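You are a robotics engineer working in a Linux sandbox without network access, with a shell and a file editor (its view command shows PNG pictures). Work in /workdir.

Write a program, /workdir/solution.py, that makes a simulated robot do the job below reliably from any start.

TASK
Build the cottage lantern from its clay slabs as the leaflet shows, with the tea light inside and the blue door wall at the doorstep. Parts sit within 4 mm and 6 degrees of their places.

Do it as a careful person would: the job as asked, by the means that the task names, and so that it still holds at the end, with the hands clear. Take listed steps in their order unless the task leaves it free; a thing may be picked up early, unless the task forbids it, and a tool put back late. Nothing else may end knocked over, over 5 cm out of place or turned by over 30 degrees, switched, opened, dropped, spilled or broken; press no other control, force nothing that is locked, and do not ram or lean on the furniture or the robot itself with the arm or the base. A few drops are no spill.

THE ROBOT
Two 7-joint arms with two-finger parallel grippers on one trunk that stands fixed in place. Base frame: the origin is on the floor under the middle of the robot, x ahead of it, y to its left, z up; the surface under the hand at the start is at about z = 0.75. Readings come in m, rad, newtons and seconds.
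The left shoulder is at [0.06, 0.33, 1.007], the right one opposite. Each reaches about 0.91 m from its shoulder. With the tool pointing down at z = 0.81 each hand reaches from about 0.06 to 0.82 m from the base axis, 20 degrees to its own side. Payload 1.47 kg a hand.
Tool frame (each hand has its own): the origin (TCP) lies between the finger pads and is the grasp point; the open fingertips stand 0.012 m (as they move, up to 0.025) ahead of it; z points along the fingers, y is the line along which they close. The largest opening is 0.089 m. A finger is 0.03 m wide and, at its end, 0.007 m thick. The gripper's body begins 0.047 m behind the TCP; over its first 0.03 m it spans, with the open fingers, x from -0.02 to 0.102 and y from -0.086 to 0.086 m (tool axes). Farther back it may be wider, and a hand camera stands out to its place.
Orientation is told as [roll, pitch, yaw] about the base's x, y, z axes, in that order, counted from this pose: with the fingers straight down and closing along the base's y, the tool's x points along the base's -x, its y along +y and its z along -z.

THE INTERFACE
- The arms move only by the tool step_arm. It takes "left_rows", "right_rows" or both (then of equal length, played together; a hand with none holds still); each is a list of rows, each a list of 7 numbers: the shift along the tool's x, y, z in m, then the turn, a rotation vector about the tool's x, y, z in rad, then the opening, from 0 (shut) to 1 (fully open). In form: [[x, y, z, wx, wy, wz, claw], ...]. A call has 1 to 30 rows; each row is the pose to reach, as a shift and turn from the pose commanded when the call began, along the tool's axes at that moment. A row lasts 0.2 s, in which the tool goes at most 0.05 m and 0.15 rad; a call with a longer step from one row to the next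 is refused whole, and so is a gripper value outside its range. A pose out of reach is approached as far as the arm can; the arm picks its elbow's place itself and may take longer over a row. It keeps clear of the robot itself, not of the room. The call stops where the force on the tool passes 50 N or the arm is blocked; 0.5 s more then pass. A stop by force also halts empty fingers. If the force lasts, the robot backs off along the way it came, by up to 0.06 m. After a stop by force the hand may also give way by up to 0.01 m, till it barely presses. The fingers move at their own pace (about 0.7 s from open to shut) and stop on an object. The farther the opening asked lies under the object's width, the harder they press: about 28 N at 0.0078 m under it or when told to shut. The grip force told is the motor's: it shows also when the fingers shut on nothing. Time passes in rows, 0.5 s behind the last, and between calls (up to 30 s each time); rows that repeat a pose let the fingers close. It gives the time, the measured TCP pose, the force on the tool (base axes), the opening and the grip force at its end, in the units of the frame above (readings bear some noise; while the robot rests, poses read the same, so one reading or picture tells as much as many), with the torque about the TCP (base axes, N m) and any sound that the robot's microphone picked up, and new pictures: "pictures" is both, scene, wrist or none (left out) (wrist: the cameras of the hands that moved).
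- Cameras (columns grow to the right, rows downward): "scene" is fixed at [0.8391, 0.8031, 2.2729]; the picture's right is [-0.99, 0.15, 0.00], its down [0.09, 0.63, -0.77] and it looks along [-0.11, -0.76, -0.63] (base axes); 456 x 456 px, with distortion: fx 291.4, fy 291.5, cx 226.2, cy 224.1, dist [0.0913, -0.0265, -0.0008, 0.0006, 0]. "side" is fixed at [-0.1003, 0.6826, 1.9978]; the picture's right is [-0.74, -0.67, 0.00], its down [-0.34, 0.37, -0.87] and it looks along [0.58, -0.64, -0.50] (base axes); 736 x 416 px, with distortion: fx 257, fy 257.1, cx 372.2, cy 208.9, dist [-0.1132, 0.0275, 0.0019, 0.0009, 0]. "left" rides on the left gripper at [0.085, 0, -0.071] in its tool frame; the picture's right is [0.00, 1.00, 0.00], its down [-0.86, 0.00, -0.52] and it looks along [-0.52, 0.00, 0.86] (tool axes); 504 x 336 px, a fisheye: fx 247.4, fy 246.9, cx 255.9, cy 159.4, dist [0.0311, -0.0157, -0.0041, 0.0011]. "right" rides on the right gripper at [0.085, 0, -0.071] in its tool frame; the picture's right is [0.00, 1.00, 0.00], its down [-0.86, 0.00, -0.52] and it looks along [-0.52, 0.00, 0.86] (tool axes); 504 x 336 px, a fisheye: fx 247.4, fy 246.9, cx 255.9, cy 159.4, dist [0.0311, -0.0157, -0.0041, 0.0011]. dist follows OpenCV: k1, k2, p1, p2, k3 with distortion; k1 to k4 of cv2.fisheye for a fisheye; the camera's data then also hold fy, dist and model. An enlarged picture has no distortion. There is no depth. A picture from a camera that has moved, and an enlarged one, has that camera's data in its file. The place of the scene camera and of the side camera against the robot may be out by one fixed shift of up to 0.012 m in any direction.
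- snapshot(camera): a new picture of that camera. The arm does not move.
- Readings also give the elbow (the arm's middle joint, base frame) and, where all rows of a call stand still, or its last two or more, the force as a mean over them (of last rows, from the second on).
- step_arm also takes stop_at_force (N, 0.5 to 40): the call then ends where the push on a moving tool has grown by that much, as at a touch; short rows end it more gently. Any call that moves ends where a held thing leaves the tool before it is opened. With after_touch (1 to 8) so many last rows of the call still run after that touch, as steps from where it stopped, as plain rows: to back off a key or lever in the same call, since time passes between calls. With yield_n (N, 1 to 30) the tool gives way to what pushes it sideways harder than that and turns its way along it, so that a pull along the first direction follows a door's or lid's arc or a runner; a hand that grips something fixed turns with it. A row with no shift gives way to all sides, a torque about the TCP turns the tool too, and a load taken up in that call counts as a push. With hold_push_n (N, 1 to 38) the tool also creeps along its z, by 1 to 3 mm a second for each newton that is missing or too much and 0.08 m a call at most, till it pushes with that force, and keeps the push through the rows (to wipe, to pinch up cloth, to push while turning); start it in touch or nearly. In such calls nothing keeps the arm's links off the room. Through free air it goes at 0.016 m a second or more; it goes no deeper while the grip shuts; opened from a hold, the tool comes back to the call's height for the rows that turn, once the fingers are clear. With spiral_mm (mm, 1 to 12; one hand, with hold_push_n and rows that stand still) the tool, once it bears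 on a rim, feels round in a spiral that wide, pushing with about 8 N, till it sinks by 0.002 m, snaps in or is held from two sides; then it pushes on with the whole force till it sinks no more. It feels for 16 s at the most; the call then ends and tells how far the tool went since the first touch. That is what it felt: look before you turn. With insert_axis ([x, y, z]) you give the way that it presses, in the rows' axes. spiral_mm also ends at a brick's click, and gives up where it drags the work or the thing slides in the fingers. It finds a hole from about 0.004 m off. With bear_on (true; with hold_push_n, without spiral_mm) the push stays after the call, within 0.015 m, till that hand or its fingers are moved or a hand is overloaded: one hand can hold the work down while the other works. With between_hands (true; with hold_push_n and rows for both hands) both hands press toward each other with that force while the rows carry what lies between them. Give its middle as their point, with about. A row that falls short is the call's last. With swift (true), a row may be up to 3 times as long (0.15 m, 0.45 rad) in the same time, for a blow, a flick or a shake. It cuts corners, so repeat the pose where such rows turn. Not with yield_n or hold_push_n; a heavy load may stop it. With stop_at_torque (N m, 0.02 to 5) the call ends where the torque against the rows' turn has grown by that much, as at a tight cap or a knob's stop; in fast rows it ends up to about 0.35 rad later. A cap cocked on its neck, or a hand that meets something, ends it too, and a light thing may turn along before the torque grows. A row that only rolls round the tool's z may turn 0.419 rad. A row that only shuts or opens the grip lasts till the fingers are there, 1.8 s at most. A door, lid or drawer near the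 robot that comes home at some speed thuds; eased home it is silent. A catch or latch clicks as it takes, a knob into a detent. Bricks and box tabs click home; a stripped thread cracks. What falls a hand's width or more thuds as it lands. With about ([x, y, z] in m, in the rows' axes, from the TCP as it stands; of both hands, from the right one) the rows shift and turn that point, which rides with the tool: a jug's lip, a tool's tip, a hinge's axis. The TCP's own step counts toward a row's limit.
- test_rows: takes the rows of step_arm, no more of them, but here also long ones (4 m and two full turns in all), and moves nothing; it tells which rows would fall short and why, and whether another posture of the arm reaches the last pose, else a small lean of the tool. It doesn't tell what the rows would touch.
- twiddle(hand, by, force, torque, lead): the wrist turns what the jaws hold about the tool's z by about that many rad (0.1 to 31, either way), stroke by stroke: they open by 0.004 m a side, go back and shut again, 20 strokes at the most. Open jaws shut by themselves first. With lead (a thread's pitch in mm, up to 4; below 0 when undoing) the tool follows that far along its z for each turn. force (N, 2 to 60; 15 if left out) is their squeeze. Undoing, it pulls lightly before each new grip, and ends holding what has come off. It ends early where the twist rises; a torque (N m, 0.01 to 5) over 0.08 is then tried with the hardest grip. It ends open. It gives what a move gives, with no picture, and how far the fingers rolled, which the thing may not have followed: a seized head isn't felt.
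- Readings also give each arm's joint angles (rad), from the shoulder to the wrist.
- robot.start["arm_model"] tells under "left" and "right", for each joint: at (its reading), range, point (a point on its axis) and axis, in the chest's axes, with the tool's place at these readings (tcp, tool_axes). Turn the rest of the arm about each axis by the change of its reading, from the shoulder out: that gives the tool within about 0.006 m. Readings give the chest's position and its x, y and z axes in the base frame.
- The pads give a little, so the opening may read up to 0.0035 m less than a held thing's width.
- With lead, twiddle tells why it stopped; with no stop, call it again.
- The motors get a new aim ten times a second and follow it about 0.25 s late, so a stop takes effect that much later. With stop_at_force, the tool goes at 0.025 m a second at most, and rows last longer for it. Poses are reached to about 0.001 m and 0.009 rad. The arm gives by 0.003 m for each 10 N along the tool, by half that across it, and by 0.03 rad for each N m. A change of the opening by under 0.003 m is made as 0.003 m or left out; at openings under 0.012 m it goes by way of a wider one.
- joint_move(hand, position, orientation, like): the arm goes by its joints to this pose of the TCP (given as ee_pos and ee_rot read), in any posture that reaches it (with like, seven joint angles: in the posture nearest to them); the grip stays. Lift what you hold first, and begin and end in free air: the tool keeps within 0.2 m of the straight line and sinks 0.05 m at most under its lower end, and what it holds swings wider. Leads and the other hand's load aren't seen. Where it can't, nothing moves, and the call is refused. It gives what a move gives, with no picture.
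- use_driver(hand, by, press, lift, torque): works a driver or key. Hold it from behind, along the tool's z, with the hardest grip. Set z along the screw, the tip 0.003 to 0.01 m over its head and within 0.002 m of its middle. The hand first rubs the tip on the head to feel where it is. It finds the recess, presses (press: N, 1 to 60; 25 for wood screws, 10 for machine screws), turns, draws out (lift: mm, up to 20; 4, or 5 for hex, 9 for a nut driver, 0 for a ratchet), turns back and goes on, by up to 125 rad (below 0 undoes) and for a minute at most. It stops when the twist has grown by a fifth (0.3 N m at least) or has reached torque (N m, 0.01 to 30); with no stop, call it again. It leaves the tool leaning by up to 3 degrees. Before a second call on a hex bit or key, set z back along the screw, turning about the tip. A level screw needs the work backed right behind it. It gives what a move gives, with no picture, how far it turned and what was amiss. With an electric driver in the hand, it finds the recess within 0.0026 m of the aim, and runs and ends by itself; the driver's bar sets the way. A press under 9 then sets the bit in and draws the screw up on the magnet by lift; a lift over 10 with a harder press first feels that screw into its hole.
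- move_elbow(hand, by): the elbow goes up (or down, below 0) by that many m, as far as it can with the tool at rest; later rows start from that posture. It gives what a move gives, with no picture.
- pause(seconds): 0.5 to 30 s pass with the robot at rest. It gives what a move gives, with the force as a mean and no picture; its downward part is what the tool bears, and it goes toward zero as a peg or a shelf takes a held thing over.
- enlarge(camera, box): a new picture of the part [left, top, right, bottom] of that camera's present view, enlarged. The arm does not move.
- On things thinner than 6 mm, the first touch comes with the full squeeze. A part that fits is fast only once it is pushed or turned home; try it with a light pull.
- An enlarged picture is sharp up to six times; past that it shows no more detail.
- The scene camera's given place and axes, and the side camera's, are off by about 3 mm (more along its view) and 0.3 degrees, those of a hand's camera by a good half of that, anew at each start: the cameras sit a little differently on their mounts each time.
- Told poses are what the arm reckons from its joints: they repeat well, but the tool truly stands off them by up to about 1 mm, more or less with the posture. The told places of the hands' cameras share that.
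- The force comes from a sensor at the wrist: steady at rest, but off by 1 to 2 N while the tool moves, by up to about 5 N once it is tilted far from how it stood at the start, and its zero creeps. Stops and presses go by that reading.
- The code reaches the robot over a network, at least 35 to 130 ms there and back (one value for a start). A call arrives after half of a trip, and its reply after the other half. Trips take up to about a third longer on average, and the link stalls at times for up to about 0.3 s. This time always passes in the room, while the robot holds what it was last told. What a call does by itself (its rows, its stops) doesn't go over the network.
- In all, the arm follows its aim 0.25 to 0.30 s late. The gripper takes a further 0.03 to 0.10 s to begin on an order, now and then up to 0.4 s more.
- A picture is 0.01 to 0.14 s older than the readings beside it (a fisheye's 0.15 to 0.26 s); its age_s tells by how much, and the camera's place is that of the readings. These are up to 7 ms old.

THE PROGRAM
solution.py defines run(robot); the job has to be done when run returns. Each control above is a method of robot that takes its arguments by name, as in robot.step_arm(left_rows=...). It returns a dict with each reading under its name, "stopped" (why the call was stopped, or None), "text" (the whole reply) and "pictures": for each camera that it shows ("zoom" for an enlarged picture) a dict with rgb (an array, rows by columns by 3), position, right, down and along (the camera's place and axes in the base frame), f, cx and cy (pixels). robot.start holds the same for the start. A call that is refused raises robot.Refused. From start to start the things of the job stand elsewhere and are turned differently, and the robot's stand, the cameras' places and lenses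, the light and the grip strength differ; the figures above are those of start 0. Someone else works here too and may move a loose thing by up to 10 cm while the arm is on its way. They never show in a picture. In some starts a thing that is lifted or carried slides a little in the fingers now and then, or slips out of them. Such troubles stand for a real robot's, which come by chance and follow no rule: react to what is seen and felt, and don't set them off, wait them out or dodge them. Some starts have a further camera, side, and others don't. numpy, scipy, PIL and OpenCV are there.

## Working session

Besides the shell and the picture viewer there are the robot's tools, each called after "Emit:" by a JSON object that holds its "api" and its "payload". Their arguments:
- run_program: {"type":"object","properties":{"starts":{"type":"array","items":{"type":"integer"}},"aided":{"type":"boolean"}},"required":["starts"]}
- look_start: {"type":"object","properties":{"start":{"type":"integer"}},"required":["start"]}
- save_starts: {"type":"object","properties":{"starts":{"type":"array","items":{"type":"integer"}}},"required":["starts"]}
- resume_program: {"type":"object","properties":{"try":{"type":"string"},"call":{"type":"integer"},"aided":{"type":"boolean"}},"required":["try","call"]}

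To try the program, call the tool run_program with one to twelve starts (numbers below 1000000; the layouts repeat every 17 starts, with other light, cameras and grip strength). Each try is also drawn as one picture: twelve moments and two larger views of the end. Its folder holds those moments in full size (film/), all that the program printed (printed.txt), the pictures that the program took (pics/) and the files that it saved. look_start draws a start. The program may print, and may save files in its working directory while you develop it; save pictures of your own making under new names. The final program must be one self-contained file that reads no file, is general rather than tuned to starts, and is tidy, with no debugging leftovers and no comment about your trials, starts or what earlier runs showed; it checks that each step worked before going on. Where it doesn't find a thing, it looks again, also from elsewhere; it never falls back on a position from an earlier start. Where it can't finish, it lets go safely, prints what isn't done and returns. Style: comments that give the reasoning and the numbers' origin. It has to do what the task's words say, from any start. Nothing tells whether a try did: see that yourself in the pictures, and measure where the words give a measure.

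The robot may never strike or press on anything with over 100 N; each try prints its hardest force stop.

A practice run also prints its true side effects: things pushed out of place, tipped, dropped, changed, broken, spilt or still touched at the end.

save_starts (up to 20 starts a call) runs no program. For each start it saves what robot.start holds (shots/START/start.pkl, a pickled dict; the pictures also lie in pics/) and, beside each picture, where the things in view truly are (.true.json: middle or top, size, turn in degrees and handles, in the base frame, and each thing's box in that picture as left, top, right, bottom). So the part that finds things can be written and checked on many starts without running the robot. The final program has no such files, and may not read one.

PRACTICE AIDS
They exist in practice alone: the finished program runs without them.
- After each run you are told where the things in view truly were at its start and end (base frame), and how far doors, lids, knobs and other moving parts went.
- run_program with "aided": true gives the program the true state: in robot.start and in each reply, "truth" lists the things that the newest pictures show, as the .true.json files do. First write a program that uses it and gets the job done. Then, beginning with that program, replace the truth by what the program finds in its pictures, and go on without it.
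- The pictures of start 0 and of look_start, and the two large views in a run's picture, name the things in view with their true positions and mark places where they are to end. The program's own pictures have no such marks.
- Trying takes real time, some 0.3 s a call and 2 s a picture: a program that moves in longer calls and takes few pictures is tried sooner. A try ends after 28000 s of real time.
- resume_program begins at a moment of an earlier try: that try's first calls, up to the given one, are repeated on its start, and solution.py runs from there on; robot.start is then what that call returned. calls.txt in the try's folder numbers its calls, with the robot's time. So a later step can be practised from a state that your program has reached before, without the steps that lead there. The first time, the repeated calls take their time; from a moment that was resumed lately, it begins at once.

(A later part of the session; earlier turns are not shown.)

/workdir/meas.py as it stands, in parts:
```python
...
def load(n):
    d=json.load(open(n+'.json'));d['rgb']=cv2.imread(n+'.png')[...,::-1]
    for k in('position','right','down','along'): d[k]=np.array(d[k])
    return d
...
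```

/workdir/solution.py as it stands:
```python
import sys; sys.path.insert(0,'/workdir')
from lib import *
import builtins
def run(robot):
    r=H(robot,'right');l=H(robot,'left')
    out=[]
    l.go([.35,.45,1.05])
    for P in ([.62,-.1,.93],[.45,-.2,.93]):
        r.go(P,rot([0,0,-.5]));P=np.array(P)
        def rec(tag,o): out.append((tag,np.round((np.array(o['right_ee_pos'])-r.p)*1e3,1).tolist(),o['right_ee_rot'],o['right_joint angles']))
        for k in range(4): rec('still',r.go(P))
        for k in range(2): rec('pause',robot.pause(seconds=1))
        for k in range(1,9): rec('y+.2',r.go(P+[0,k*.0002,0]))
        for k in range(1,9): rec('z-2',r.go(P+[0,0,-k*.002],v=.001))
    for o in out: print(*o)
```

Emit:
{"api": "run_program", "payload": {"starts": [0]}}

```text
start 0: the program ran to its end; ended at 62 s after 47 calls; force stops 0; side effects: none; picture: runs/007_start0/film.png
truly, at the start (base frame, m): green floor slab middle [0.62, -0.076, 0.773], turned -90.0 degrees; battery tea light middle [0.481, -0.153, 0.778], turned 165.0 degrees; brown corner post middle [0.532, -0.466, 0.806], turned -31.0 degrees; brown corner post middle [0.397, -0.199, 0.796], turned 54.0 degrees; brown corner post middle [0.535, -0.21, 0.806], turned -40.0 degrees; brown corner post middle [0.718, -0.551, 0.762], turned -7.0 degrees; door wall middle [0.537, 0.119, 0.779], turned -90.0 degrees; long grey wall middle [0.467, 0.12, 0.779], turned -90.0 degrees; short grey wall middle [0.467, 0.25, 0.779], turned -90.0 degrees; short grey wall middle [0.537, 0.249, 0.779], turned -90.0 degrees; window wall middle [0.607, 0.119, 0.779], turned -90.0 degrees; window wall middle [0.677, 0.118, 0.779], turned -90.0 degrees; gable wall middle [0.607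, 0.249, 0.795], turned -90.0 degrees; gable wall middle [0.677, 0.248, 0.795], turned -90.0 degrees; ridge beam middle [0.445, -0.033, 0.778], turned -56.0 degrees; crested roof piece middle [0.655, -0.236, 0.795], turned -90.0 degrees
truly, at the end (base frame, m): green floor slab middle [0.62, -0.076, 0.773], turned -90.0 degrees; battery tea light middle [0.481, -0.153, 0.778], turned 165.0 degrees; brown corner post middle [0.532, -0.466, 0.806], turned -31.0 degrees; brown corner post middle [0.397, -0.199, 0.796], turned 54.0 degrees; brown corner post middle [0.535, -0.21, 0.806], turned -40.0 degrees; brown corner post middle [0.718, -0.551, 0.762], turned -7.0 degrees; door wall middle [0.537, 0.119, 0.779], turned -90.0 degrees; long grey wall middle [0.467, 0.12, 0.779], turned -90.0 degrees; short grey wall middle [0.467, 0.25, 0.779], turned -90.0 degrees; short grey wall middle [0.537, 0.249, 0.779], turned -90.0 degrees; window wall middle [0.607, 0.119, 0.779], turned -90.0 degrees; window wall middle [0.677, 0.118, 0.779], turned -90.0 degrees; gable wall middle [0.607, 0.249, 0.795], turned -90.0 degrees; gable wall middle [0.677, 0.248, 0.795], turned -90.0 degrees; ridge beam middle [0.445, -0.033, 0.778], turned -56.0 degrees; crested roof piece middle [0.655, -0.236, 0.795], turned -90.0 degrees
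086, 0.717, -0.983, 1.478, 0.611, 1.269, -2.602]
z-2 [-0.1, -0.3, -0.1] [0.004, -0.003, -0.503] [1.086, 0.719, -0.981, 1.482, 0.613, 1.264, -2.602]
z-2 [-0.1, -0.1, -0.2] [0.004, -0.003, -0.503] [1.084, 0.721, -0.977, 1.485, 0.614, 1.258, -2.604]
z-2 [0.0, -0.4, -0.3] [0.004, -0.003, -0.503] [1.084, 0.723, -0.976, 1.489, 0.614, 1.255, -2.604]
z-2 [0.2, -0.4, 0.0] [0.004, -0.003, -0.503] [1.084, 0.724, -0.974, 1.491, 0.616, 1.25, -2.606]
still [0.3, -0.3, 0.0] [0.002, 0.0, -0.503] [2.238, 0.386, -1.998, 2.3, 0.407, 1.045, -2.642]
still [0.3, -0.4, 0.0] [0.0, -0.002, -0.503] [2.238, 0.386, -1.998, 2.3, 0.407, 1.044, -2.642]
still [0.3, -0.3, 0.0] [0.0, -0.002, -0.503] [2.238, 0.386, -1.998, 2.3, 0.407, 1.044, -2.642]
still [0.3, -0.3, 0.0] [0.0, -0.002, -0.503] [2.238, 0.386, -1.998, 2.3, 0.407, 1.044, -2.642]
pause [0.3, -0.3, 0.0] [0.0, -0.002, -0.503] [2.238, 0.386, -1.998, 2.3, 0.407, 1.045, -2.642]
pause [0.3, -0.3, 0.0] [0.0, -0.002, -0.503] [2.238, 0.386, -1.998, 2.3, 0.407, 1.044, -2.642]
y+.2 [0.3, -0.5, 0.0] [0.0, -0.002, -0.503] [2.238, 0.386, -1.998, 2.3, 0.407, 1.044, -2.642]
y+.2 [0.3, -0.8, 0.0] [0.0, -0.002, -0.503] [2.238, 0.386, -1.998, 2.3, 0.407, 1.044, -2.642]
y+.2 [0.4, 0.0, 0.0] [0.002, -0.002, -0.503] [2.238, 0.384, -1.997, 2.299, 0.407, 1.044, -2.641]
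y+.2 [0.4, -0.2, -0.1] [0.0, 0.0, -0.503] [2.238, 0.384, -1.997, 2.299, 0.407, 1.044, -2.641]
y+.2 [0.4, -0.4, -0.1] [0.0, -0.002, -0.503] [2.238, 0.384, -1.997, 2.299, 0.407, 1.044, -2.641]
y+.2 [0.4, -0.6, -0.1] [0.0, -0.002, -0.503] [2.238, 0.384, -1.997, 2.299, 0.407, 1.044, -2.641]
y+.2 [-0.4, 0.2, 0.0] [0.0, 0.0, -0.503] [2.241, 0.387, -1.997, 2.3, 0.408, 1.045, -2.639]
y+.2 [-0.4, 0.0, 0.0] [0.0, 0.0, -0.503] [2.241, 0.387, -1.997, 2.3, 0.408, 1.045, -2.639]
z-2 [-0.1, -0.6, -0.3] [0.0, 0.0, -0.503] [2.236, 0.382, -1.993, 2.306, 0.407, 1.038, -2.642]
z-2 [0.2, -0.3, -0.3] [0.0, 0.0, -0.503] [2.232, 0.38, -1.988, 2.307, 0.407, 1.031, -2.641]
z-2 [0.0, -0.1, 0.0] [0.0, 0.0, -0.503] [2.229, 0.377, -1.983, 2.311, 0.405, 1.025, -2.641]
z-2 [0.0, -0.2, -0.4] [0.0, 0.0, -0.503] [2.227, 0.374, -1.977, 2.314, 0.405, 1.018, -2.639]
z-2 [0.0, -0.3, -0.3] [0.0, 0.0, -0.503] [2.224, 0.37, -1.972, 2.318, 0.405, 1.012, -2.637]
z-2 [0.0, 0.0, -0.1] [0.0, 0.0, -0.503] [2.22, 0.367, -1.967, 2.321, 0.403, 1.005, -2.635]
z-2 [0.1, 0.1, 0.1] [0.0, 0.0, -0.503] [2.217, 0.363, -1.96, 2.325, 0.403, 0.998, -2.634]
z-2 [0.0, 0.2, -0.2] [0.0, 0.0, -0.503] [2.213, 0.36, -1.955, 2.328, 0.401, 0.991, -2.634]
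```

```bash
cd /workdir; tail -44 runs/007_start0/printed.txt | head -24
```

```text
still [-0.3, -0.2, 0.1] [0.004, -0.003, -0.503] [1.087, 0.712, -0.991, 1.466, 0.607, 1.286, -2.599]
still [-0.3, -0.3, 0.1] [0.004, -0.003, -0.503] [1.087, 0.712, -0.991, 1.466, 0.607, 1.286, -2.599]
still [-0.3, -0.3, 0.1] [0.004, -0.003, -0.503] [1.087, 0.712, -0.991, 1.466, 0.607, 1.286, -2.599]
still [-0.3, -0.2, 0.1] [0.004, -0.003, -0.503] [1.087, 0.712, -0.991, 1.466, 0.607, 1.286, -2.599]
pause [-0.3, -0.2, 0.1] [0.004, -0.003, -0.503] [1.087, 0.712, -0.991, 1.466, 0.607, 1.286, -2.599]
pause [-0.3, -0.2, 0.1] [0.004, -0.003, -0.503] [1.087, 0.712, -0.991, 1.466, 0.607, 1.286, -2.599]
y+.2 [-0.3, -0.4, 0.1] [0.004, -0.003, -0.503] [1.087, 0.712, -0.991, 1.466, 0.607, 1.286, -2.599]
y+.2 [-0.3, -0.6, 0.1] [0.004, -0.003, -0.503] [1.087, 0.712, -0.991, 1.466, 0.607, 1.286, -2.599]
y+.2 [-0.3, -0.8, 0.1] [0.004, -0.003, -0.503] [1.087, 0.712, -0.991, 1.466, 0.607, 1.286, -2.599]
y+.2 [0.0, 0.1, 0.2] [0.004, -0.003, -0.503] [1.087, 0.714, -0.991, 1.463, 0.607, 1.288, -2.597]
y+.2 [0.0, -0.2, 0.3] [0.004, -0.003, -0.503] [1.087, 0.714, -0.991, 1.463, 0.607, 1.288, -2.597]
y+.2 [0.0, -0.4, 0.3] [0.004, -0.003, -0.503] [1.087, 0.714, -0.991, 1.463, 0.607, 1.288, -2.597]
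y+.2 [0.0, -0.6, 0.3] [0.004, -0.003, -0.503] [1.087, 0.714, -0.991, 1.463, 0.607, 1.288, -2.597]
y+.2 [-0.1, 0.3, 0.0] [0.004, -0.003, -0.503] [1.086, 0.716, -0.99, 1.459, 0.607, 1.288, -2.595]
z-2 [-0.3, -0.4, -0.1] [0.004, -0.003, -0.503] [1.086, 0.714, -0.99, 1.47, 0.607, 1.281, -2.601]
z-2 [0.0, -0.3, -0.3] [0.004, -0.003, -0.503] [1.086, 0.716, -0.986, 1.473, 0.609, 1.278, -2.601]
z-2 [-0.1, -0.4, -0.3] [0.004, -0.003, -0.503] [1.086, 0.717, -0.984, 1.475, 0.611, 1.272, -2.601]
z-2 [0.0, -0.4, -0.1] [0.004, -0.003, -0.503] [1.086, 0.717, -0.983, 1.478, 0.611, 1.269, -2.602]
z-2 [-0.1, -0.3, -0.1] [0.004, -0.003, -0.503] [1.086, 0.719, -0.981, 1.482, 0.613, 1.264, -2.602]
z-2 [-0.1, -0.1, -0.2] [0.004, -0.003, -0.503] [1.084, 0.721, -0.977, 1.485, 0.614, 1.258, -2.604]
z-2 [0.0, -0.4, -0.3] [0.004, -0.003, -0.503] [1.084, 0.723, -0.976, 1.489, 0.614, 1.255, -2.604]
z-2 [0.2, -0.4, 0.0] [0.004, -0.003, -0.503] [1.084, 0.724, -0.974, 1.491, 0.616, 1.25, -2.606]
still [0.3, -0.3, 0.0] [0.002, 0.0, -0.503] [2.238, 0.386, -1.998, 2.3, 0.407, 1.045, -2.642]
still [0.3, -0.4, 0.0] [0.0, -0.002, -0.503] [2.238, 0.386, -1.998, 2.3, 0.407, 1.044, -2.642]
```

```bash
cd /workdir; mkdir -p src
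cat > src/10_geometry.py <<'EOF'
import itertools
from functools import lru_cache, reduce

import cv2
import numpy as np
from scipy.spatial import ConvexHull
from scipy.spatial.transform import Rotation

MM = 0.001
DEG = np.pi / 180
X, Y, Z = np.eye(3)


# ------------------------------------------------------------------ poses (4 x 4, metres)

def pose(axes=np.eye(3), place=(0, 0, 0)):
    T = np.eye(4)
    T[:3, :3], T[:3, 3] = axes, place
    return T


def shift(vector):
    return pose(place=vector)


def turn(vector):
    return pose(cv2.Rodrigues(np.asarray(vector, float))[0])


def inverse(T):
    return pose(T[:3, :3].T, -T[:3, :3].T @ T[:3, 3])


def apply(T, points):
    return points @ T[:3, :3].T + T[:3, 3]


def rotvec(T):
    return Rotation.from_matrix(T[:3, :3]).as_rotvec()


def norm(v):
    return np.linalg.norm(v, axis=-1)


def unit(v):
    return v / np.maximum(norm(v), 1e-12)[..., None]


def level(angle):
    return np.array([np.cos(angle), np.sin(angle), 0.0])


def frame(z, x, place=(0, 0, 0)):
    """The pose with this z axis whose x axis is as near to x as it can be."""
    z = unit(z)
    x = unit(x - z * (x @ z))
    return pose(np.column_stack([x, np.cross(z, x), z]), place)
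EOF
cat > src/20_shapes.py <<'EOF'


# ------------------------------------------------------------------ shapes

COLOURS = BOARD, TABLE, DARK, GREEN, BROWN, RED, YELLOW, BLUE, CREAM, GREY, WHITE = range(11)


class Shape:
    """A union of convex pieces, each given as (corners in mm, colour, edge radius in mm).

    It keeps the pieces' planes (to tell what hides what), samples of the surface (for colour
    and clearance) and samples of the edges (to fit pictures). rims are the round holes' edges,
    as (radius, height, facing up or down), which convex pieces cannot give.
    """

    def __init__(self, pieces, rims=(), spacing=2.0):
        hulls = [ConvexHull(np.array(corners, float) * MM) for corners, _, _ in pieces]
        planes = [np.unique(hull.equations.round(6) + 0.0, axis=0) for hull in hulls]
        self.planes = np.vstack(planes)
        self.first_plane = np.cumsum([0] + [len(p) for p in planes[:-1]])
        self.corners = np.vstack([hull.points[hull.vertices] for hull in hulls])
        self.middle = (self.corners.min(0) + self.corners.max(0)) / 2
        self.radius = norm(self.corners - self.middle).max()
        self.colour = pieces[0][1]
        self._sample_faces(hulls, pieces, spacing * MM)
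        self._sample_edges(hulls, pieces, rims, 0.75 * spacing * MM)
        self.cloud = np.vstack([self.corners, self.points[::4], self.edges[::3]])

    def contains(self, points):
        outside = points @ self.planes[:, :3].T + self.planes[:, 3]
        return (np.maximum.reduceat(outside, self.first_plane, axis=1) < 1e-6).any(1)

    def hides(self, points, eye):
        """Which points have a piece between them and the eye (all in the shape's axes)."""
        at_point = points @ self.planes[:, :3].T + self.planes[:, 3]
        at_eye = self.planes[:, :3] @ eye + self.planes[:, 3]
        crossing = at_point / (at_point - at_eye + 1e-12)
        enter = np.maximum.reduceat(np.where(at_point > 0, np.where(at_eye > 0, 2, crossing), 0),
                                    self.first_plane, axis=1)
        leave = np.minimum.reduceat(np.where(at_eye > 0, crossing, 1), self.first_plane, axis=1)
        eye_outside = np.maximum.reduceat(at_eye, self.first_plane) > 0
        return ((enter < leave) & eye_outside).any(1)

    def _sample_faces(self, hulls, pieces, spacing):
        """Evenly spread points (a low-discrepancy sequence), each standing for spacing^2."""
        triangles = np.vstack([hull.points[hull.simplices] for hull in hulls])
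        normals = np.vstack([hull.equations[:, :3] for hull in hulls])
        colours = np.concatenate([[piece[1]] * len(hull.simplices)
                                  for hull, piece in zip(hulls, pieces)])
        sides = triangles[:, 1:] - triangles[:, :1]
        running_area = np.cumsum(norm(np.cross(sides[:, 0], sides[:, 1])) / 2)
        count = np.arange(int(running_area[-1] / spacing ** 2))
        owner = np.searchsorted(running_area, (count + 0.5) * spacing ** 2)
        share = np.outer(count, [0.7548776662, 0.5698402910]) % 1
        share = np.where(share.sum(1, keepdims=True) > 1, 1 - share, share)
        points = triangles[owner, 0] + np.einsum("nk,nkj->nj", share, sides[owner])
        keep = np.flatnonzero(~self.contains(points + 0.1 * MM * normals[owner]))
        keep = np.random.default_rng(0).permutation(keep)
        self.points, self.normals = points[keep], normals[owner[keep]]
        self.colours, self.patch = colours[owner[keep]], spacing ** 2

    def _sample_edges(self, hulls, pieces, rims, spacing):
        rows = []
        for hull, (_, colour, radius) in zip(hulls, pieces):
            for face, neighbours in enumerate(hull.neighbors):
                for opposite, other in enumerate(neighbours):
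                    n1, n2 = hull.equations[face, :3], hull.equations[other, :3]
                    if other < face or n1 @ n2 > 0.9999:
                        continue
                    a, b = hull.points[np.delete(hull.simplices[face], opposite)]
                    count = max(1, round(norm(b - a) / spacing))
                    rows += [[*(a + (b - a) * (k + 0.5) / count), *n1, *n2, radius * MM, colour]
                             for k in range(count)]
        rows = np.array(rows)
        at, n1, n2 = rows[:, :3], rows[:, 3:6], rows[:, 6:9]
        # Where a neighbouring piece carries a face on, the seam is no edge.
        for way in (n1 + n2, n1 - n2, n2 - n1):
            rows[self.contains(at + 0.2 * MM * unit(way) + 0.02 * MM * np.cross(n1, n2)), 9] = -1
        rows = rows[rows[:, 9] >= 0]
        solid = len(rows)
        for radius, height, facing in rims:
            for angle in np.arange(0, 2 * np.pi, spacing / (radius * MM)):
                point = (radius * level(angle) + height * Z) * MM
                rows = np.vstack([rows, [*point, *(facing * Z), *-level(angle), 0, self.colour]])
        order = np.random.default_rng(0).permutation(len(rows))
        rows, self.is_rim = rows[order], order >= solid
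        self.edges, self.left, self.right = rows[:, :3], rows[:, 3:6], rows[:, 6:9]
        self.rounding, self.edge_colours, self.edge_spacing = rows[:, 9], rows[:, 10].astype(int), spacing


def box(x, y, z):
    """Corners of a box; a single number is a half width about zero."""
    return list(itertools.product(*[(-s, s) if np.isscalar(s) else s for s in (x, y, z)]))


def lathe(profile, sides=24):
    return [radius * level(2 * np.pi * k / sides) + height * Z
            for radius, height in profile for k in range(sides)]


def along_x(outline, half):
    return [(x, y, z) for y, z in outline for x in (-half, half)]


def along_y(outline, half):
    return [(x, y, z) for x, z in outline for y in (-half, half)]


def mirrored(corners, axis):
    return np.array(corners, float) * (1 - 2 * axis)


def slab_shape():
    """Origin in the middle of the top face; x along the long side; the doorstep at -y."""
    (x0, x1), (y0, y1) = [(s - 12.5, s + 12.5) for s in SOCKET]
    blocks = [box(92, 74, (-22, -16)), box(92, y0, (-16, 0))]
    for side in (box(92, (y1, 74), (-16, 0)), box(x0, (y0, y1), (-16, 0)),
                 box((x1, 92), (y0, y1), (-16, 0)), box((-92, -x1), (y0, y1), (-16, 0))):
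        blocks += [side, mirrored(side, Y)]
    step = (box(20, (-71.5, -50.5), (0, 4)), CREAM, 1)
    return Shape([(b, GREEN, 0.3) for b in blocks] + [step], [(19.75, 0, 1)], spacing=3.5)


def post_shape():
    """Origin in the middle; the grooves are in the faces at -x and -y."""
    pieces = []
    for x, y in (((-7.5, 12), (-7.5, 12)), ((-12, -7.5), (4.6, 12)), ((4.6, 12), (-12, -7.5)),
                 ((-12, -4.6), (-12, -7.5)), ((-12, -7.5), (-7.5, -4.6))):
        ends = box(np.clip(x, -10.5, 10.5), np.clip(y, -10.5, 10.5), 46)
        pieces.append((box(x, y, 44.5) + ends, BROWN, 0.5))
    return Shape(pieces)


def wall_shape(half, colour, openings=(), sill=0, lintel=0, extra=(), top=38, rounding=1.0):
    """Origin in the middle of the foot; x along the wall. openings are ranges of x."""
    blocks = [box(half, 4, (lintel, top))] + [box(half, 4, (0, sill))] * (sill > 0)
    ends = [-half, *itertools.chain(*openings), half] if openings else []
    blocks += [box(pier, 4, (sill, lintel)) for pier in zip(ends[::2], ends[1::2])]
    return Shape([(b, colour, rounding) for b in blocks + list(extra)])


def gable_shape():
    horn = along_y([(7.5, 57.5), (24.5, 57.5), (7.5, 70.7)], 4)
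    shoulders = along_y([(-34, 50), (34, 50), (24.5, 57.5), (-24.5, 57.5)], 4)
    return wall_shape(34, CREAM, [(-9, 9)], 9, 27, [shoulders, horn, mirrored(horn, X)], 50, 0.3)


def beam_shape():
    """Origin in the middle of the underside; x along the beam; a finial on each end."""
    body = along_x([(-7, 0), (7, 0), (7, 13.3), (0, 18), (-7, 13.3)], 91)
    finial = box((83.3, 90.7), 6.8, (13.3, 30)) + box((86.3, 90.7), 4, (35, 36))
    return Shape([(b, BROWN, 0.5) for b in (body, finial, mirrored(finial, X))])


def roof_shape(handle):
    """Origin between the eaves' undersides; x along the ridge."""
    slope = along_x([(0, 44), (68, 0), (68, 5.5), (0, 52)], 27)
    return Shape([(slope, RED, 0.3), (mirrored(slope, Y), RED, 0.3)] + handle, spacing=2.5)


SOCKET = (62, 42)   # mm from the slab's middle to a socket's, along and across
SHAPES = {
    "floor slab": slab_shape(),
    "tea light": Shape([(lathe([(19, 0), (19, 16.5)], 32), WHITE, 0.7),
                        (lathe([(3, 16.5), (4.5, 24), (3.6, 29), (0.9, 36)], 12), YELLOW, 0)], spacing=1.5),
    "corner post": post_shape(),
    "door wall": wall_shape(54, BLUE, [(-11.5, 11.5)], 0, 26),
    "long grey wall": wall_shape(54, GREY),
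    "short grey wall": wall_shape(34, GREY),
    "window wall": wall_shape(54, CREAM, [(-35, -17), (17, 35)], 9, 27, rounding=0.5),
    "gable wall": gable_shape(),
    "ridge beam": beam_shape(),
    "crested roof": roof_shape([(box(18, 4, (48, 70.7)), RED, 2)]),
    "chimney roof": roof_shape([(box(12, 12, (44, 76)), GREY, 0.7),
                                (lathe([(5, 76), (5, 86), (2.2, 89.5)], 16), GREY, 0)]),
    "chimney pot": Shape([(lathe([(9.5, 0), (10.5, 1.3), (9.5, 24)]), YELLOW, 0)],
                         [(5.7, 24, 1), (5.7, 0, -1)], spacing=1.0),
}
EOF
cat > src/40_fit.py <<'EOF'


# ------------------------------------------------------------------ fitting shapes to edges

class Link:
    """One pose in a chain of poses. slack is how far a fit may move it, as standard
    deviations along (mm) and about (degrees) its own x, y and z; without it, it stays."""

    def __init__(self, T, slack=None):
        self.T, self.first = T.copy(), T.copy()
        self.slack = None if slack is None else np.array(slack) * np.repeat([MM, DEG], 3)

    def moved(self):
        change = inverse(self.first) @ self.T
        return np.r_[change[:3, 3], rotvec(change)]


class Chained:
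    """Something whose pose is the product of a chain of links."""

    def __init__(self, chain):
        self.chain = [link if isinstance(link, Link) else Link(link) for link in chain]

    @property
    def T(self):
        return reduce(np.matmul, [link.T for link in self.chain])


class Body(Chained):
    def __init__(self, shape, *chain):
        super().__init__(chain)
        self.shape = shape
        self.support = 0.0   # after a fit: the share of its edges that the pictures bear out
        self.seen = 0.0      # after a fit: the length of its edges that were in view


def hidden(points, eye, bodies):
    """Which points one of the bodies hides from the eye."""
    result = np.zeros(len(points), bool)
    ways, ranges = unit(points - eye), norm(points - eye)
    for body in bodies:
        T, shape = body.T, body.shape
        middle = apply(T, shape.middle) - eye
        near = (~result & (norm(np.cross(ways, middle)) < shape.radius)
                & (ranges > norm(middle) - shape.radius))
        if near.any():
            back = inverse(T)
            result[near] = shape.hides(apply(back, points[near]), apply(back, eye))
    return result


class Trace:
    """A body's visible edges in one view, with the picture's nearest edges across each."""

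    MOST = 260   # samples: more would only repeat one another

    def __init__(self, body, view, bodies, reach):
        self.body, self.view = body, view
        shape, T, eye = body.shape, body.T, view.T[:3, 3]
        to_eye = unit(apply(inverse(T), eye) - shape.edges)
        facing = np.array([(shape.left * to_eye).sum(1), (shape.right * to_eye).sum(1)])
        outline = facing[0] * facing[1] < 0
        bend = (shape.left * shape.right).sum(1)
        crease = (facing.min(0) > 0.05) & (bend < 0.6)
        wanted = np.where(shape.is_rim, facing[0] > 0.1, outline | crease)
        index = np.flatnonzero(wanted & view.shows(apply(T, shape.edges), 4))
        in_view, index = len(index), index[:2 * self.MOST]
        tangent = unit(np.cross(shape.left[index], shape.right[index]))
        bisector = unit(shape.left[index] + shape.right[index])
        outward = unit(np.cross(tangent, to_eye[index]))
        outward *= np.sign((outward * bisector).sum(1) + 1e-9)[:, None]
        # A rounded edge shows inside the sharp corner: go to its arc's middle, then outward.
        radius, outline = shape.rounding[index, None], outline[index]
        points = (shape.edges[index] - radius * bisector / np.sqrt((1 + bend[index, None]) / 2)
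                  + radius * np.where(outline[:, None], outward, bisector))
        lifted = shape.edges[index] + 0.15 * MM * (bisector + to_eye[index])
        keep = ~hidden(apply(T, lifted), eye, bodies) & (np.abs((tangent * to_eye[index]).sum(1)) < 0.97)
        self.length = keep.sum() * shape.edge_spacing * in_view / max(len(index), 1)
        keep = np.flatnonzero(keep)[:self.MOST]
        self.index, self.points, self.outline = index[keep], points[keep], outline[keep]
        if len(keep):
            self._search(tangent[keep], outward[keep], reach)

    def _search(self, tangent, outward, reach):
        view, T = self.view, self.body.T
        self.pixels, depth = view.project(apply(T, self.points))
        along = unit(view.project(apply(T, self.points + MM * tangent))[0] - self.pixels)
        self.across = along[:, ::-1] * [1, -1]
        out = view.project(apply(T, self.points + MM * outward))[0] - self.pixels
        self.across *= np.sign((self.across * out).sum(1) + 1e-9)[:, None]
        self.scale = depth / view.f   # metres a pixel
        span = int(np.clip(2.5 * reach / np.median(self.scale), 5, 60))
        steps = np.arange(-span - 2, span + 3)
        grid = self.pixels[:, None] + steps[None, :, None] * self.across[:, None]
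        profile = sum(sample(view.tones, grid + k * along[:, None]) for k in (-2, 0, 2)) / 3
        slope = norm(profile[:, 2:] - profile[:, :-2])
        before, here, after = slope[:, :-2], slope[:, 1:-1], slope[:, 2:]
        strength = np.where((here > before) & (here >= after), here ** 2 / (here ** 2 + FAINT ** 2), 0)
        spot = steps[2:-2] + (before - after) / (2 * (before - 2 * here + after) - 1e-9)
        strength *= self._colour_agrees(grid[:, 2:-2])
        best = np.argsort(-strength * np.exp(-(steps[2:-2] / span) ** 2), axis=1)[:, :5]
        self.strength = np.take_along_axis(strength, best, 1)
        self.spots = np.take_along_axis(spot, best, 1)

    def _colour_agrees(self, grid):
        return 1.0

    def match(self, width):
        """Each sample's way to its likeliest edge (m), and how sure that edge is."""
        points = apply(self.body.T, self.points)
        offset = ((self.view.project(points)[0] - self.pixels) * self.across).sum(1)
        gaps = (self.spots - offset[:, None]) * self.scale[:, None]
        spread = np.hypot(width, 0.6 * self.scale)[:, None]
        likely = self.strength * np.exp(-0.5 * (gaps / spread) ** 2)
        best = likely.argmax(1)[:, None]
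        return points, np.take_along_axis(gaps, best, 1)[:, 0], np.take_along_axis(likely, best, 1)[:, 0]

    def equations(self, width, columns):
        """Weighted rows of the linearised fit: how each free link moves each sample."""
        points, gaps, likely = self.match(width)
        camera = self.view.T
        local = apply(inverse(camera), points)
        pull = np.c_[self.across, -(self.across * local[:, :2]).sum(1) / local[:, 2]] @ camera[:3, :3].T
        rows = np.zeros((len(points), 6 * len(columns)))
        for sign, chain in ((1, self.body.chain), (-1, self.view.chain)):
            T = np.eye(4)
            for link in chain:
                T = T @ link.T
                if link in columns:
                    twist = np.cross(points - T[:3, 3], pull)
                    rows[:, columns[link]] += sign * np.c_[pull @ T[:3, :3], twist @ T[:3, :3]]
        # Errors are alike along about 15 mm of an edge, so samples nearer than that share a vote.
        votes = min(1.0, self.length / (15 * MM) / len(points))
        error = np.hypot(np.hypot(0.1 * MM, 0.3 * self.scale), 0.3 * width)
        weight = np.sqrt(votes * np.where(self.outline, 1, 0.5) * likely / (likely + 0.15)) / error
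        return rows * weight[:, None], gaps * weight


def fit(bodies, views, others=(), reach=1.5 * MM):
    """Move the free links of bodies and views till the edges agree; others only hide.

    reach is about how far off the bodies may be at first; the search narrows from there.
    """
    links = [link for item in (*bodies, *views) for link in item.chain if link.slack is not None]
    links = list(dict.fromkeys(links))
    columns = {link: slice(6 * k, 6 * k + 6) for k, link in enumerate(links)}
    prior = np.concatenate([link.slack for link in links]) ** -2.0
    for width in np.geomspace(reach, 0.35 * MM, 2 + int(reach > MM) + int(reach > 2.5 * MM)):
        traces = [Trace(body, view, [*bodies, *others, *view.hiders], width)
                  for body in bodies for view in views]
        traces = [trace for trace in traces if len(trace.points)]
        for narrowing in (1, 0.8, 0.6, 0.5):
            normal = np.diag(prior)
            right = -prior * np.concatenate([link.moved() for link in links])
            for trace in traces:
                rows, gaps = trace.equations(width * narrowing, columns)
                normal, right = normal + rows.T @ rows, right + rows.T @ gaps
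            step = np.linalg.solve(normal, right)
            for link, column in columns.items():
                link.T = link.T @ shift(step[column][:3]) @ turn(step[column][3:])
    for body in bodies:
        own = [trace for trace in traces if trace.body is body]
        body.seen = sum(trace.length for trace in own)
        body.support = sum(trace.length * trace.match(0.3 * MM)[2].mean() for trace in own) / (body.seen + 1e-9)
    return traces
EOF
cat > src/30_views.py <<'EOF'


# ------------------------------------------------------------------ pictures

FAINT = 0.05   # a step in tone (log brightness over two pixels) that is only just an edge


def sample(image, pixels):
    """The image's values at these (column, row) places, given as a 2-d array of places."""
    return cv2.remap(image, pixels.astype(np.float32), None, cv2.INTER_LINEAR,
                     borderMode=cv2.BORDER_REPLICATE)
EOF
cat > src/45_view.py <<'EOF'


class View(Chained):
    """An enlarged (hence undistorted) picture and the chain of poses that leads to its camera."""

    def __init__(self, picture, chain, hiders=()):
        super().__init__(chain)
        self.hiders = list(hiders)
        self.f, self.centre = picture["f"], np.array([picture["cx"], picture["cy"]])
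        self.rgb = picture["rgb"]
        self.size = np.array(self.rgb.shape[1::-1])
        # Logarithms make an edge as strong in shade as in light. Hue counts double, since
        # shadows draw edges in brightness alone.
        logs = np.log(cv2.GaussianBlur(self.rgb.astype(np.float32), (0, 0), 0.8) + 30)
        self.tones = (2 * logs - logs.mean(2, keepdims=True)) / np.float32(np.sqrt(3))

    def project(self, points):
        local = apply(inverse(self.T), points)
        depth = np.maximum(local[..., 2], 1e-3)
        return self.centre + self.f * local[..., :2] / depth[..., None], depth

    def shows(self, points, margin=0):
        pixels, depth = self.project(points)
        return ((pixels > margin) & (pixels < self.size - 1 - margin)).all(-1) & (depth > 0.02)
EOF
cat > build.sh <<'EOF'
cd /workdir; cat src/*.py > lantern.py
EOF
sh build.sh
cat > dev.py <<'EOF'
from lantern import *
import json,glob,os
def loadpic(n):
    d=json.load(open(n+'.json'));d['rgb']=np.ascontiguousarray(cv2.imread(n+'.png')[...,::-1]);return d
def campose(d): 
    return pose(Rotation.from_matrix(np.array([d['right'],d['down'],d['along']]).T).as_matrix(),d['position'])
def overlay(view,traces,k=1,gamma=.7,label=''):
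    im=(255*(view.rgb[...,::-1]/255.)**gamma).astype('u1');im=cv2.resize(im,None,fx=k,fy=k,interpolation=cv2.INTER_CUBIC)
    for t in traces:
        if t.view is not view: continue
        P,g,l=t.match(.3*MM);u=view.project(P)[0]
        for p,ll in zip(u,l):
            cv2.circle(im,(int((p[0]+.5)*k*16-8),int((p[1]+.5)*k*16-8)),16,(0,255,0) if ll>.4 else (0,0,255),-1,cv2.LINE_AA,4)
    cv2.putText(im,label,(3,14),0,.5,(255,255,0),1)
    return im
def sheet(ims,cols,out,size=None):
    if size: ims=[cv2.resize(i,None,fx=size/max(i.shape),fy=size/max(i.shape),interpolation=cv2.INTER_AREA) for i in ims]
    h=max(i.shape[0] for i in ims);w=max(i.shape[1] for i in ims)
    ims=[np.pad(i,((0,h-i.shape[0]),(0,w-i.shape[1]),(0,0))) for i in ims]
    while len(ims)%cols: ims.append(np.zeros_like(ims[0]))
    cv2.imwrite(out,np.vstack([np.hstack(ims[i:i+cols]) for i in range(0,len(ims),cols)]))
NAMES={'green floor slab':'floor slab','battery tea light':'tea light','brown corner post':'corner post','crested roof piece':'crested roof'}
def truth_pose(t):
    kind=NAMES.get(t['name'],t['name']);sh=SHAPES[kind]
    return kind,shift(t['centre'])@turn(Z*t['yaw']*DEG)@shift(-sh.middle)
def truths(s):
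    th={}
    for f in glob.glob(f'/workdir/shots/{s}/pics/*.true.json'):
        for t in json.load(open(f))['things']: th[(t['name'],tuple(t['centre']))]=t
    return list(th.values())
EOF
cat > t1.py <<'EOF'
from dev import *
import time
np.set_printoptions(precision=2,suppress=True,linewidth=150)
for k,s in SHAPES.items(): print(k,len(s.points),len(s.edges),len(s.planes),len(s.cloud))
mount=Link(np.eye(4),[2,2,2,.2,.2,.2])
names=[f'runs/003_start0/slab{i}' for i in range(4)]+['runs/005_start0/'+n for n in('slab','sock','sock1','rec','rec1')]
views=[]
for n in names:
    d=loadpic(n);views.append(View(d,[Link(campose(d),[.3,.3,.3,.05,.05,.05]),mount]))
B=[Body(SHAPES[k],Link(T,[.5,.5,.3,.05,.05,.5])) for k,T in (truth_pose(t) for t in truths(0) if t['tilt']==0)]
slab=[b for b in B if b.shape is SHAPES['floor slab']]
t=time.time();tr=fit(slab,views,[b for b in B if b not in slab],reach=3*MM);print(time.time()-t)
print(mount.moved()*1e3,slab[0].chain[0].moved()*1e3,slab[0].support)
for v in views: print(v.chain[0].moved()*1e3)
sheet([overlay(v,tr) for v in views],3,'v/a.png')
EOF
time python3 t1.py
```

```text
floor slab 6197 790 66 1902
tea light 2049 960 72 945
corner post 2827 728 48 1018
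door wall 2442 486 18 797
long grey wall 2636 408 6 803
short grey wall 1716 300 6 537
window wall 2600 600 30 890
gable wall 2566 490 40 858
ridge beam 3105 867 25 1100
crested roof 3498 586 18 1095
chimney roof 3715 772 52 1259
chimney pot 2086 1104 50 962
0.13971495628356934
[ 0.98  0.01 -1.42 -0.16 -4.23 -0.09] [-1.7   2.02 -0.28 -2.29 -1.15 -6.17] 0.781462287139626
[-0.23 -0.29 -0.13  1.48 -0.28 -0.15]
[ 0.16  0.86 -0.24 -2.43  0.77 -0.88]
[-1.06  0.66 -0.38 -2.8  -1.97 -2.45]
[ 0.17  0.61  0.45  0.73 -1.86  4.44]
[ 0.06 -0.33  0.62  0.73  0.69 -0.63]
[ 0.08 -0.22 -0.1   0.41  0.18 -0.03]
[ 0.2  -0.95 -0.44  2.16  0.99 -0.56]
[ 0.12 -0.3   0.34  0.19  0.16  0.08]
[ 0.54 -0.03 -0.15 -0.48  1.06  0.18]
real	0m1.019s
user	0m1.416s
sys	0m0.109s
```

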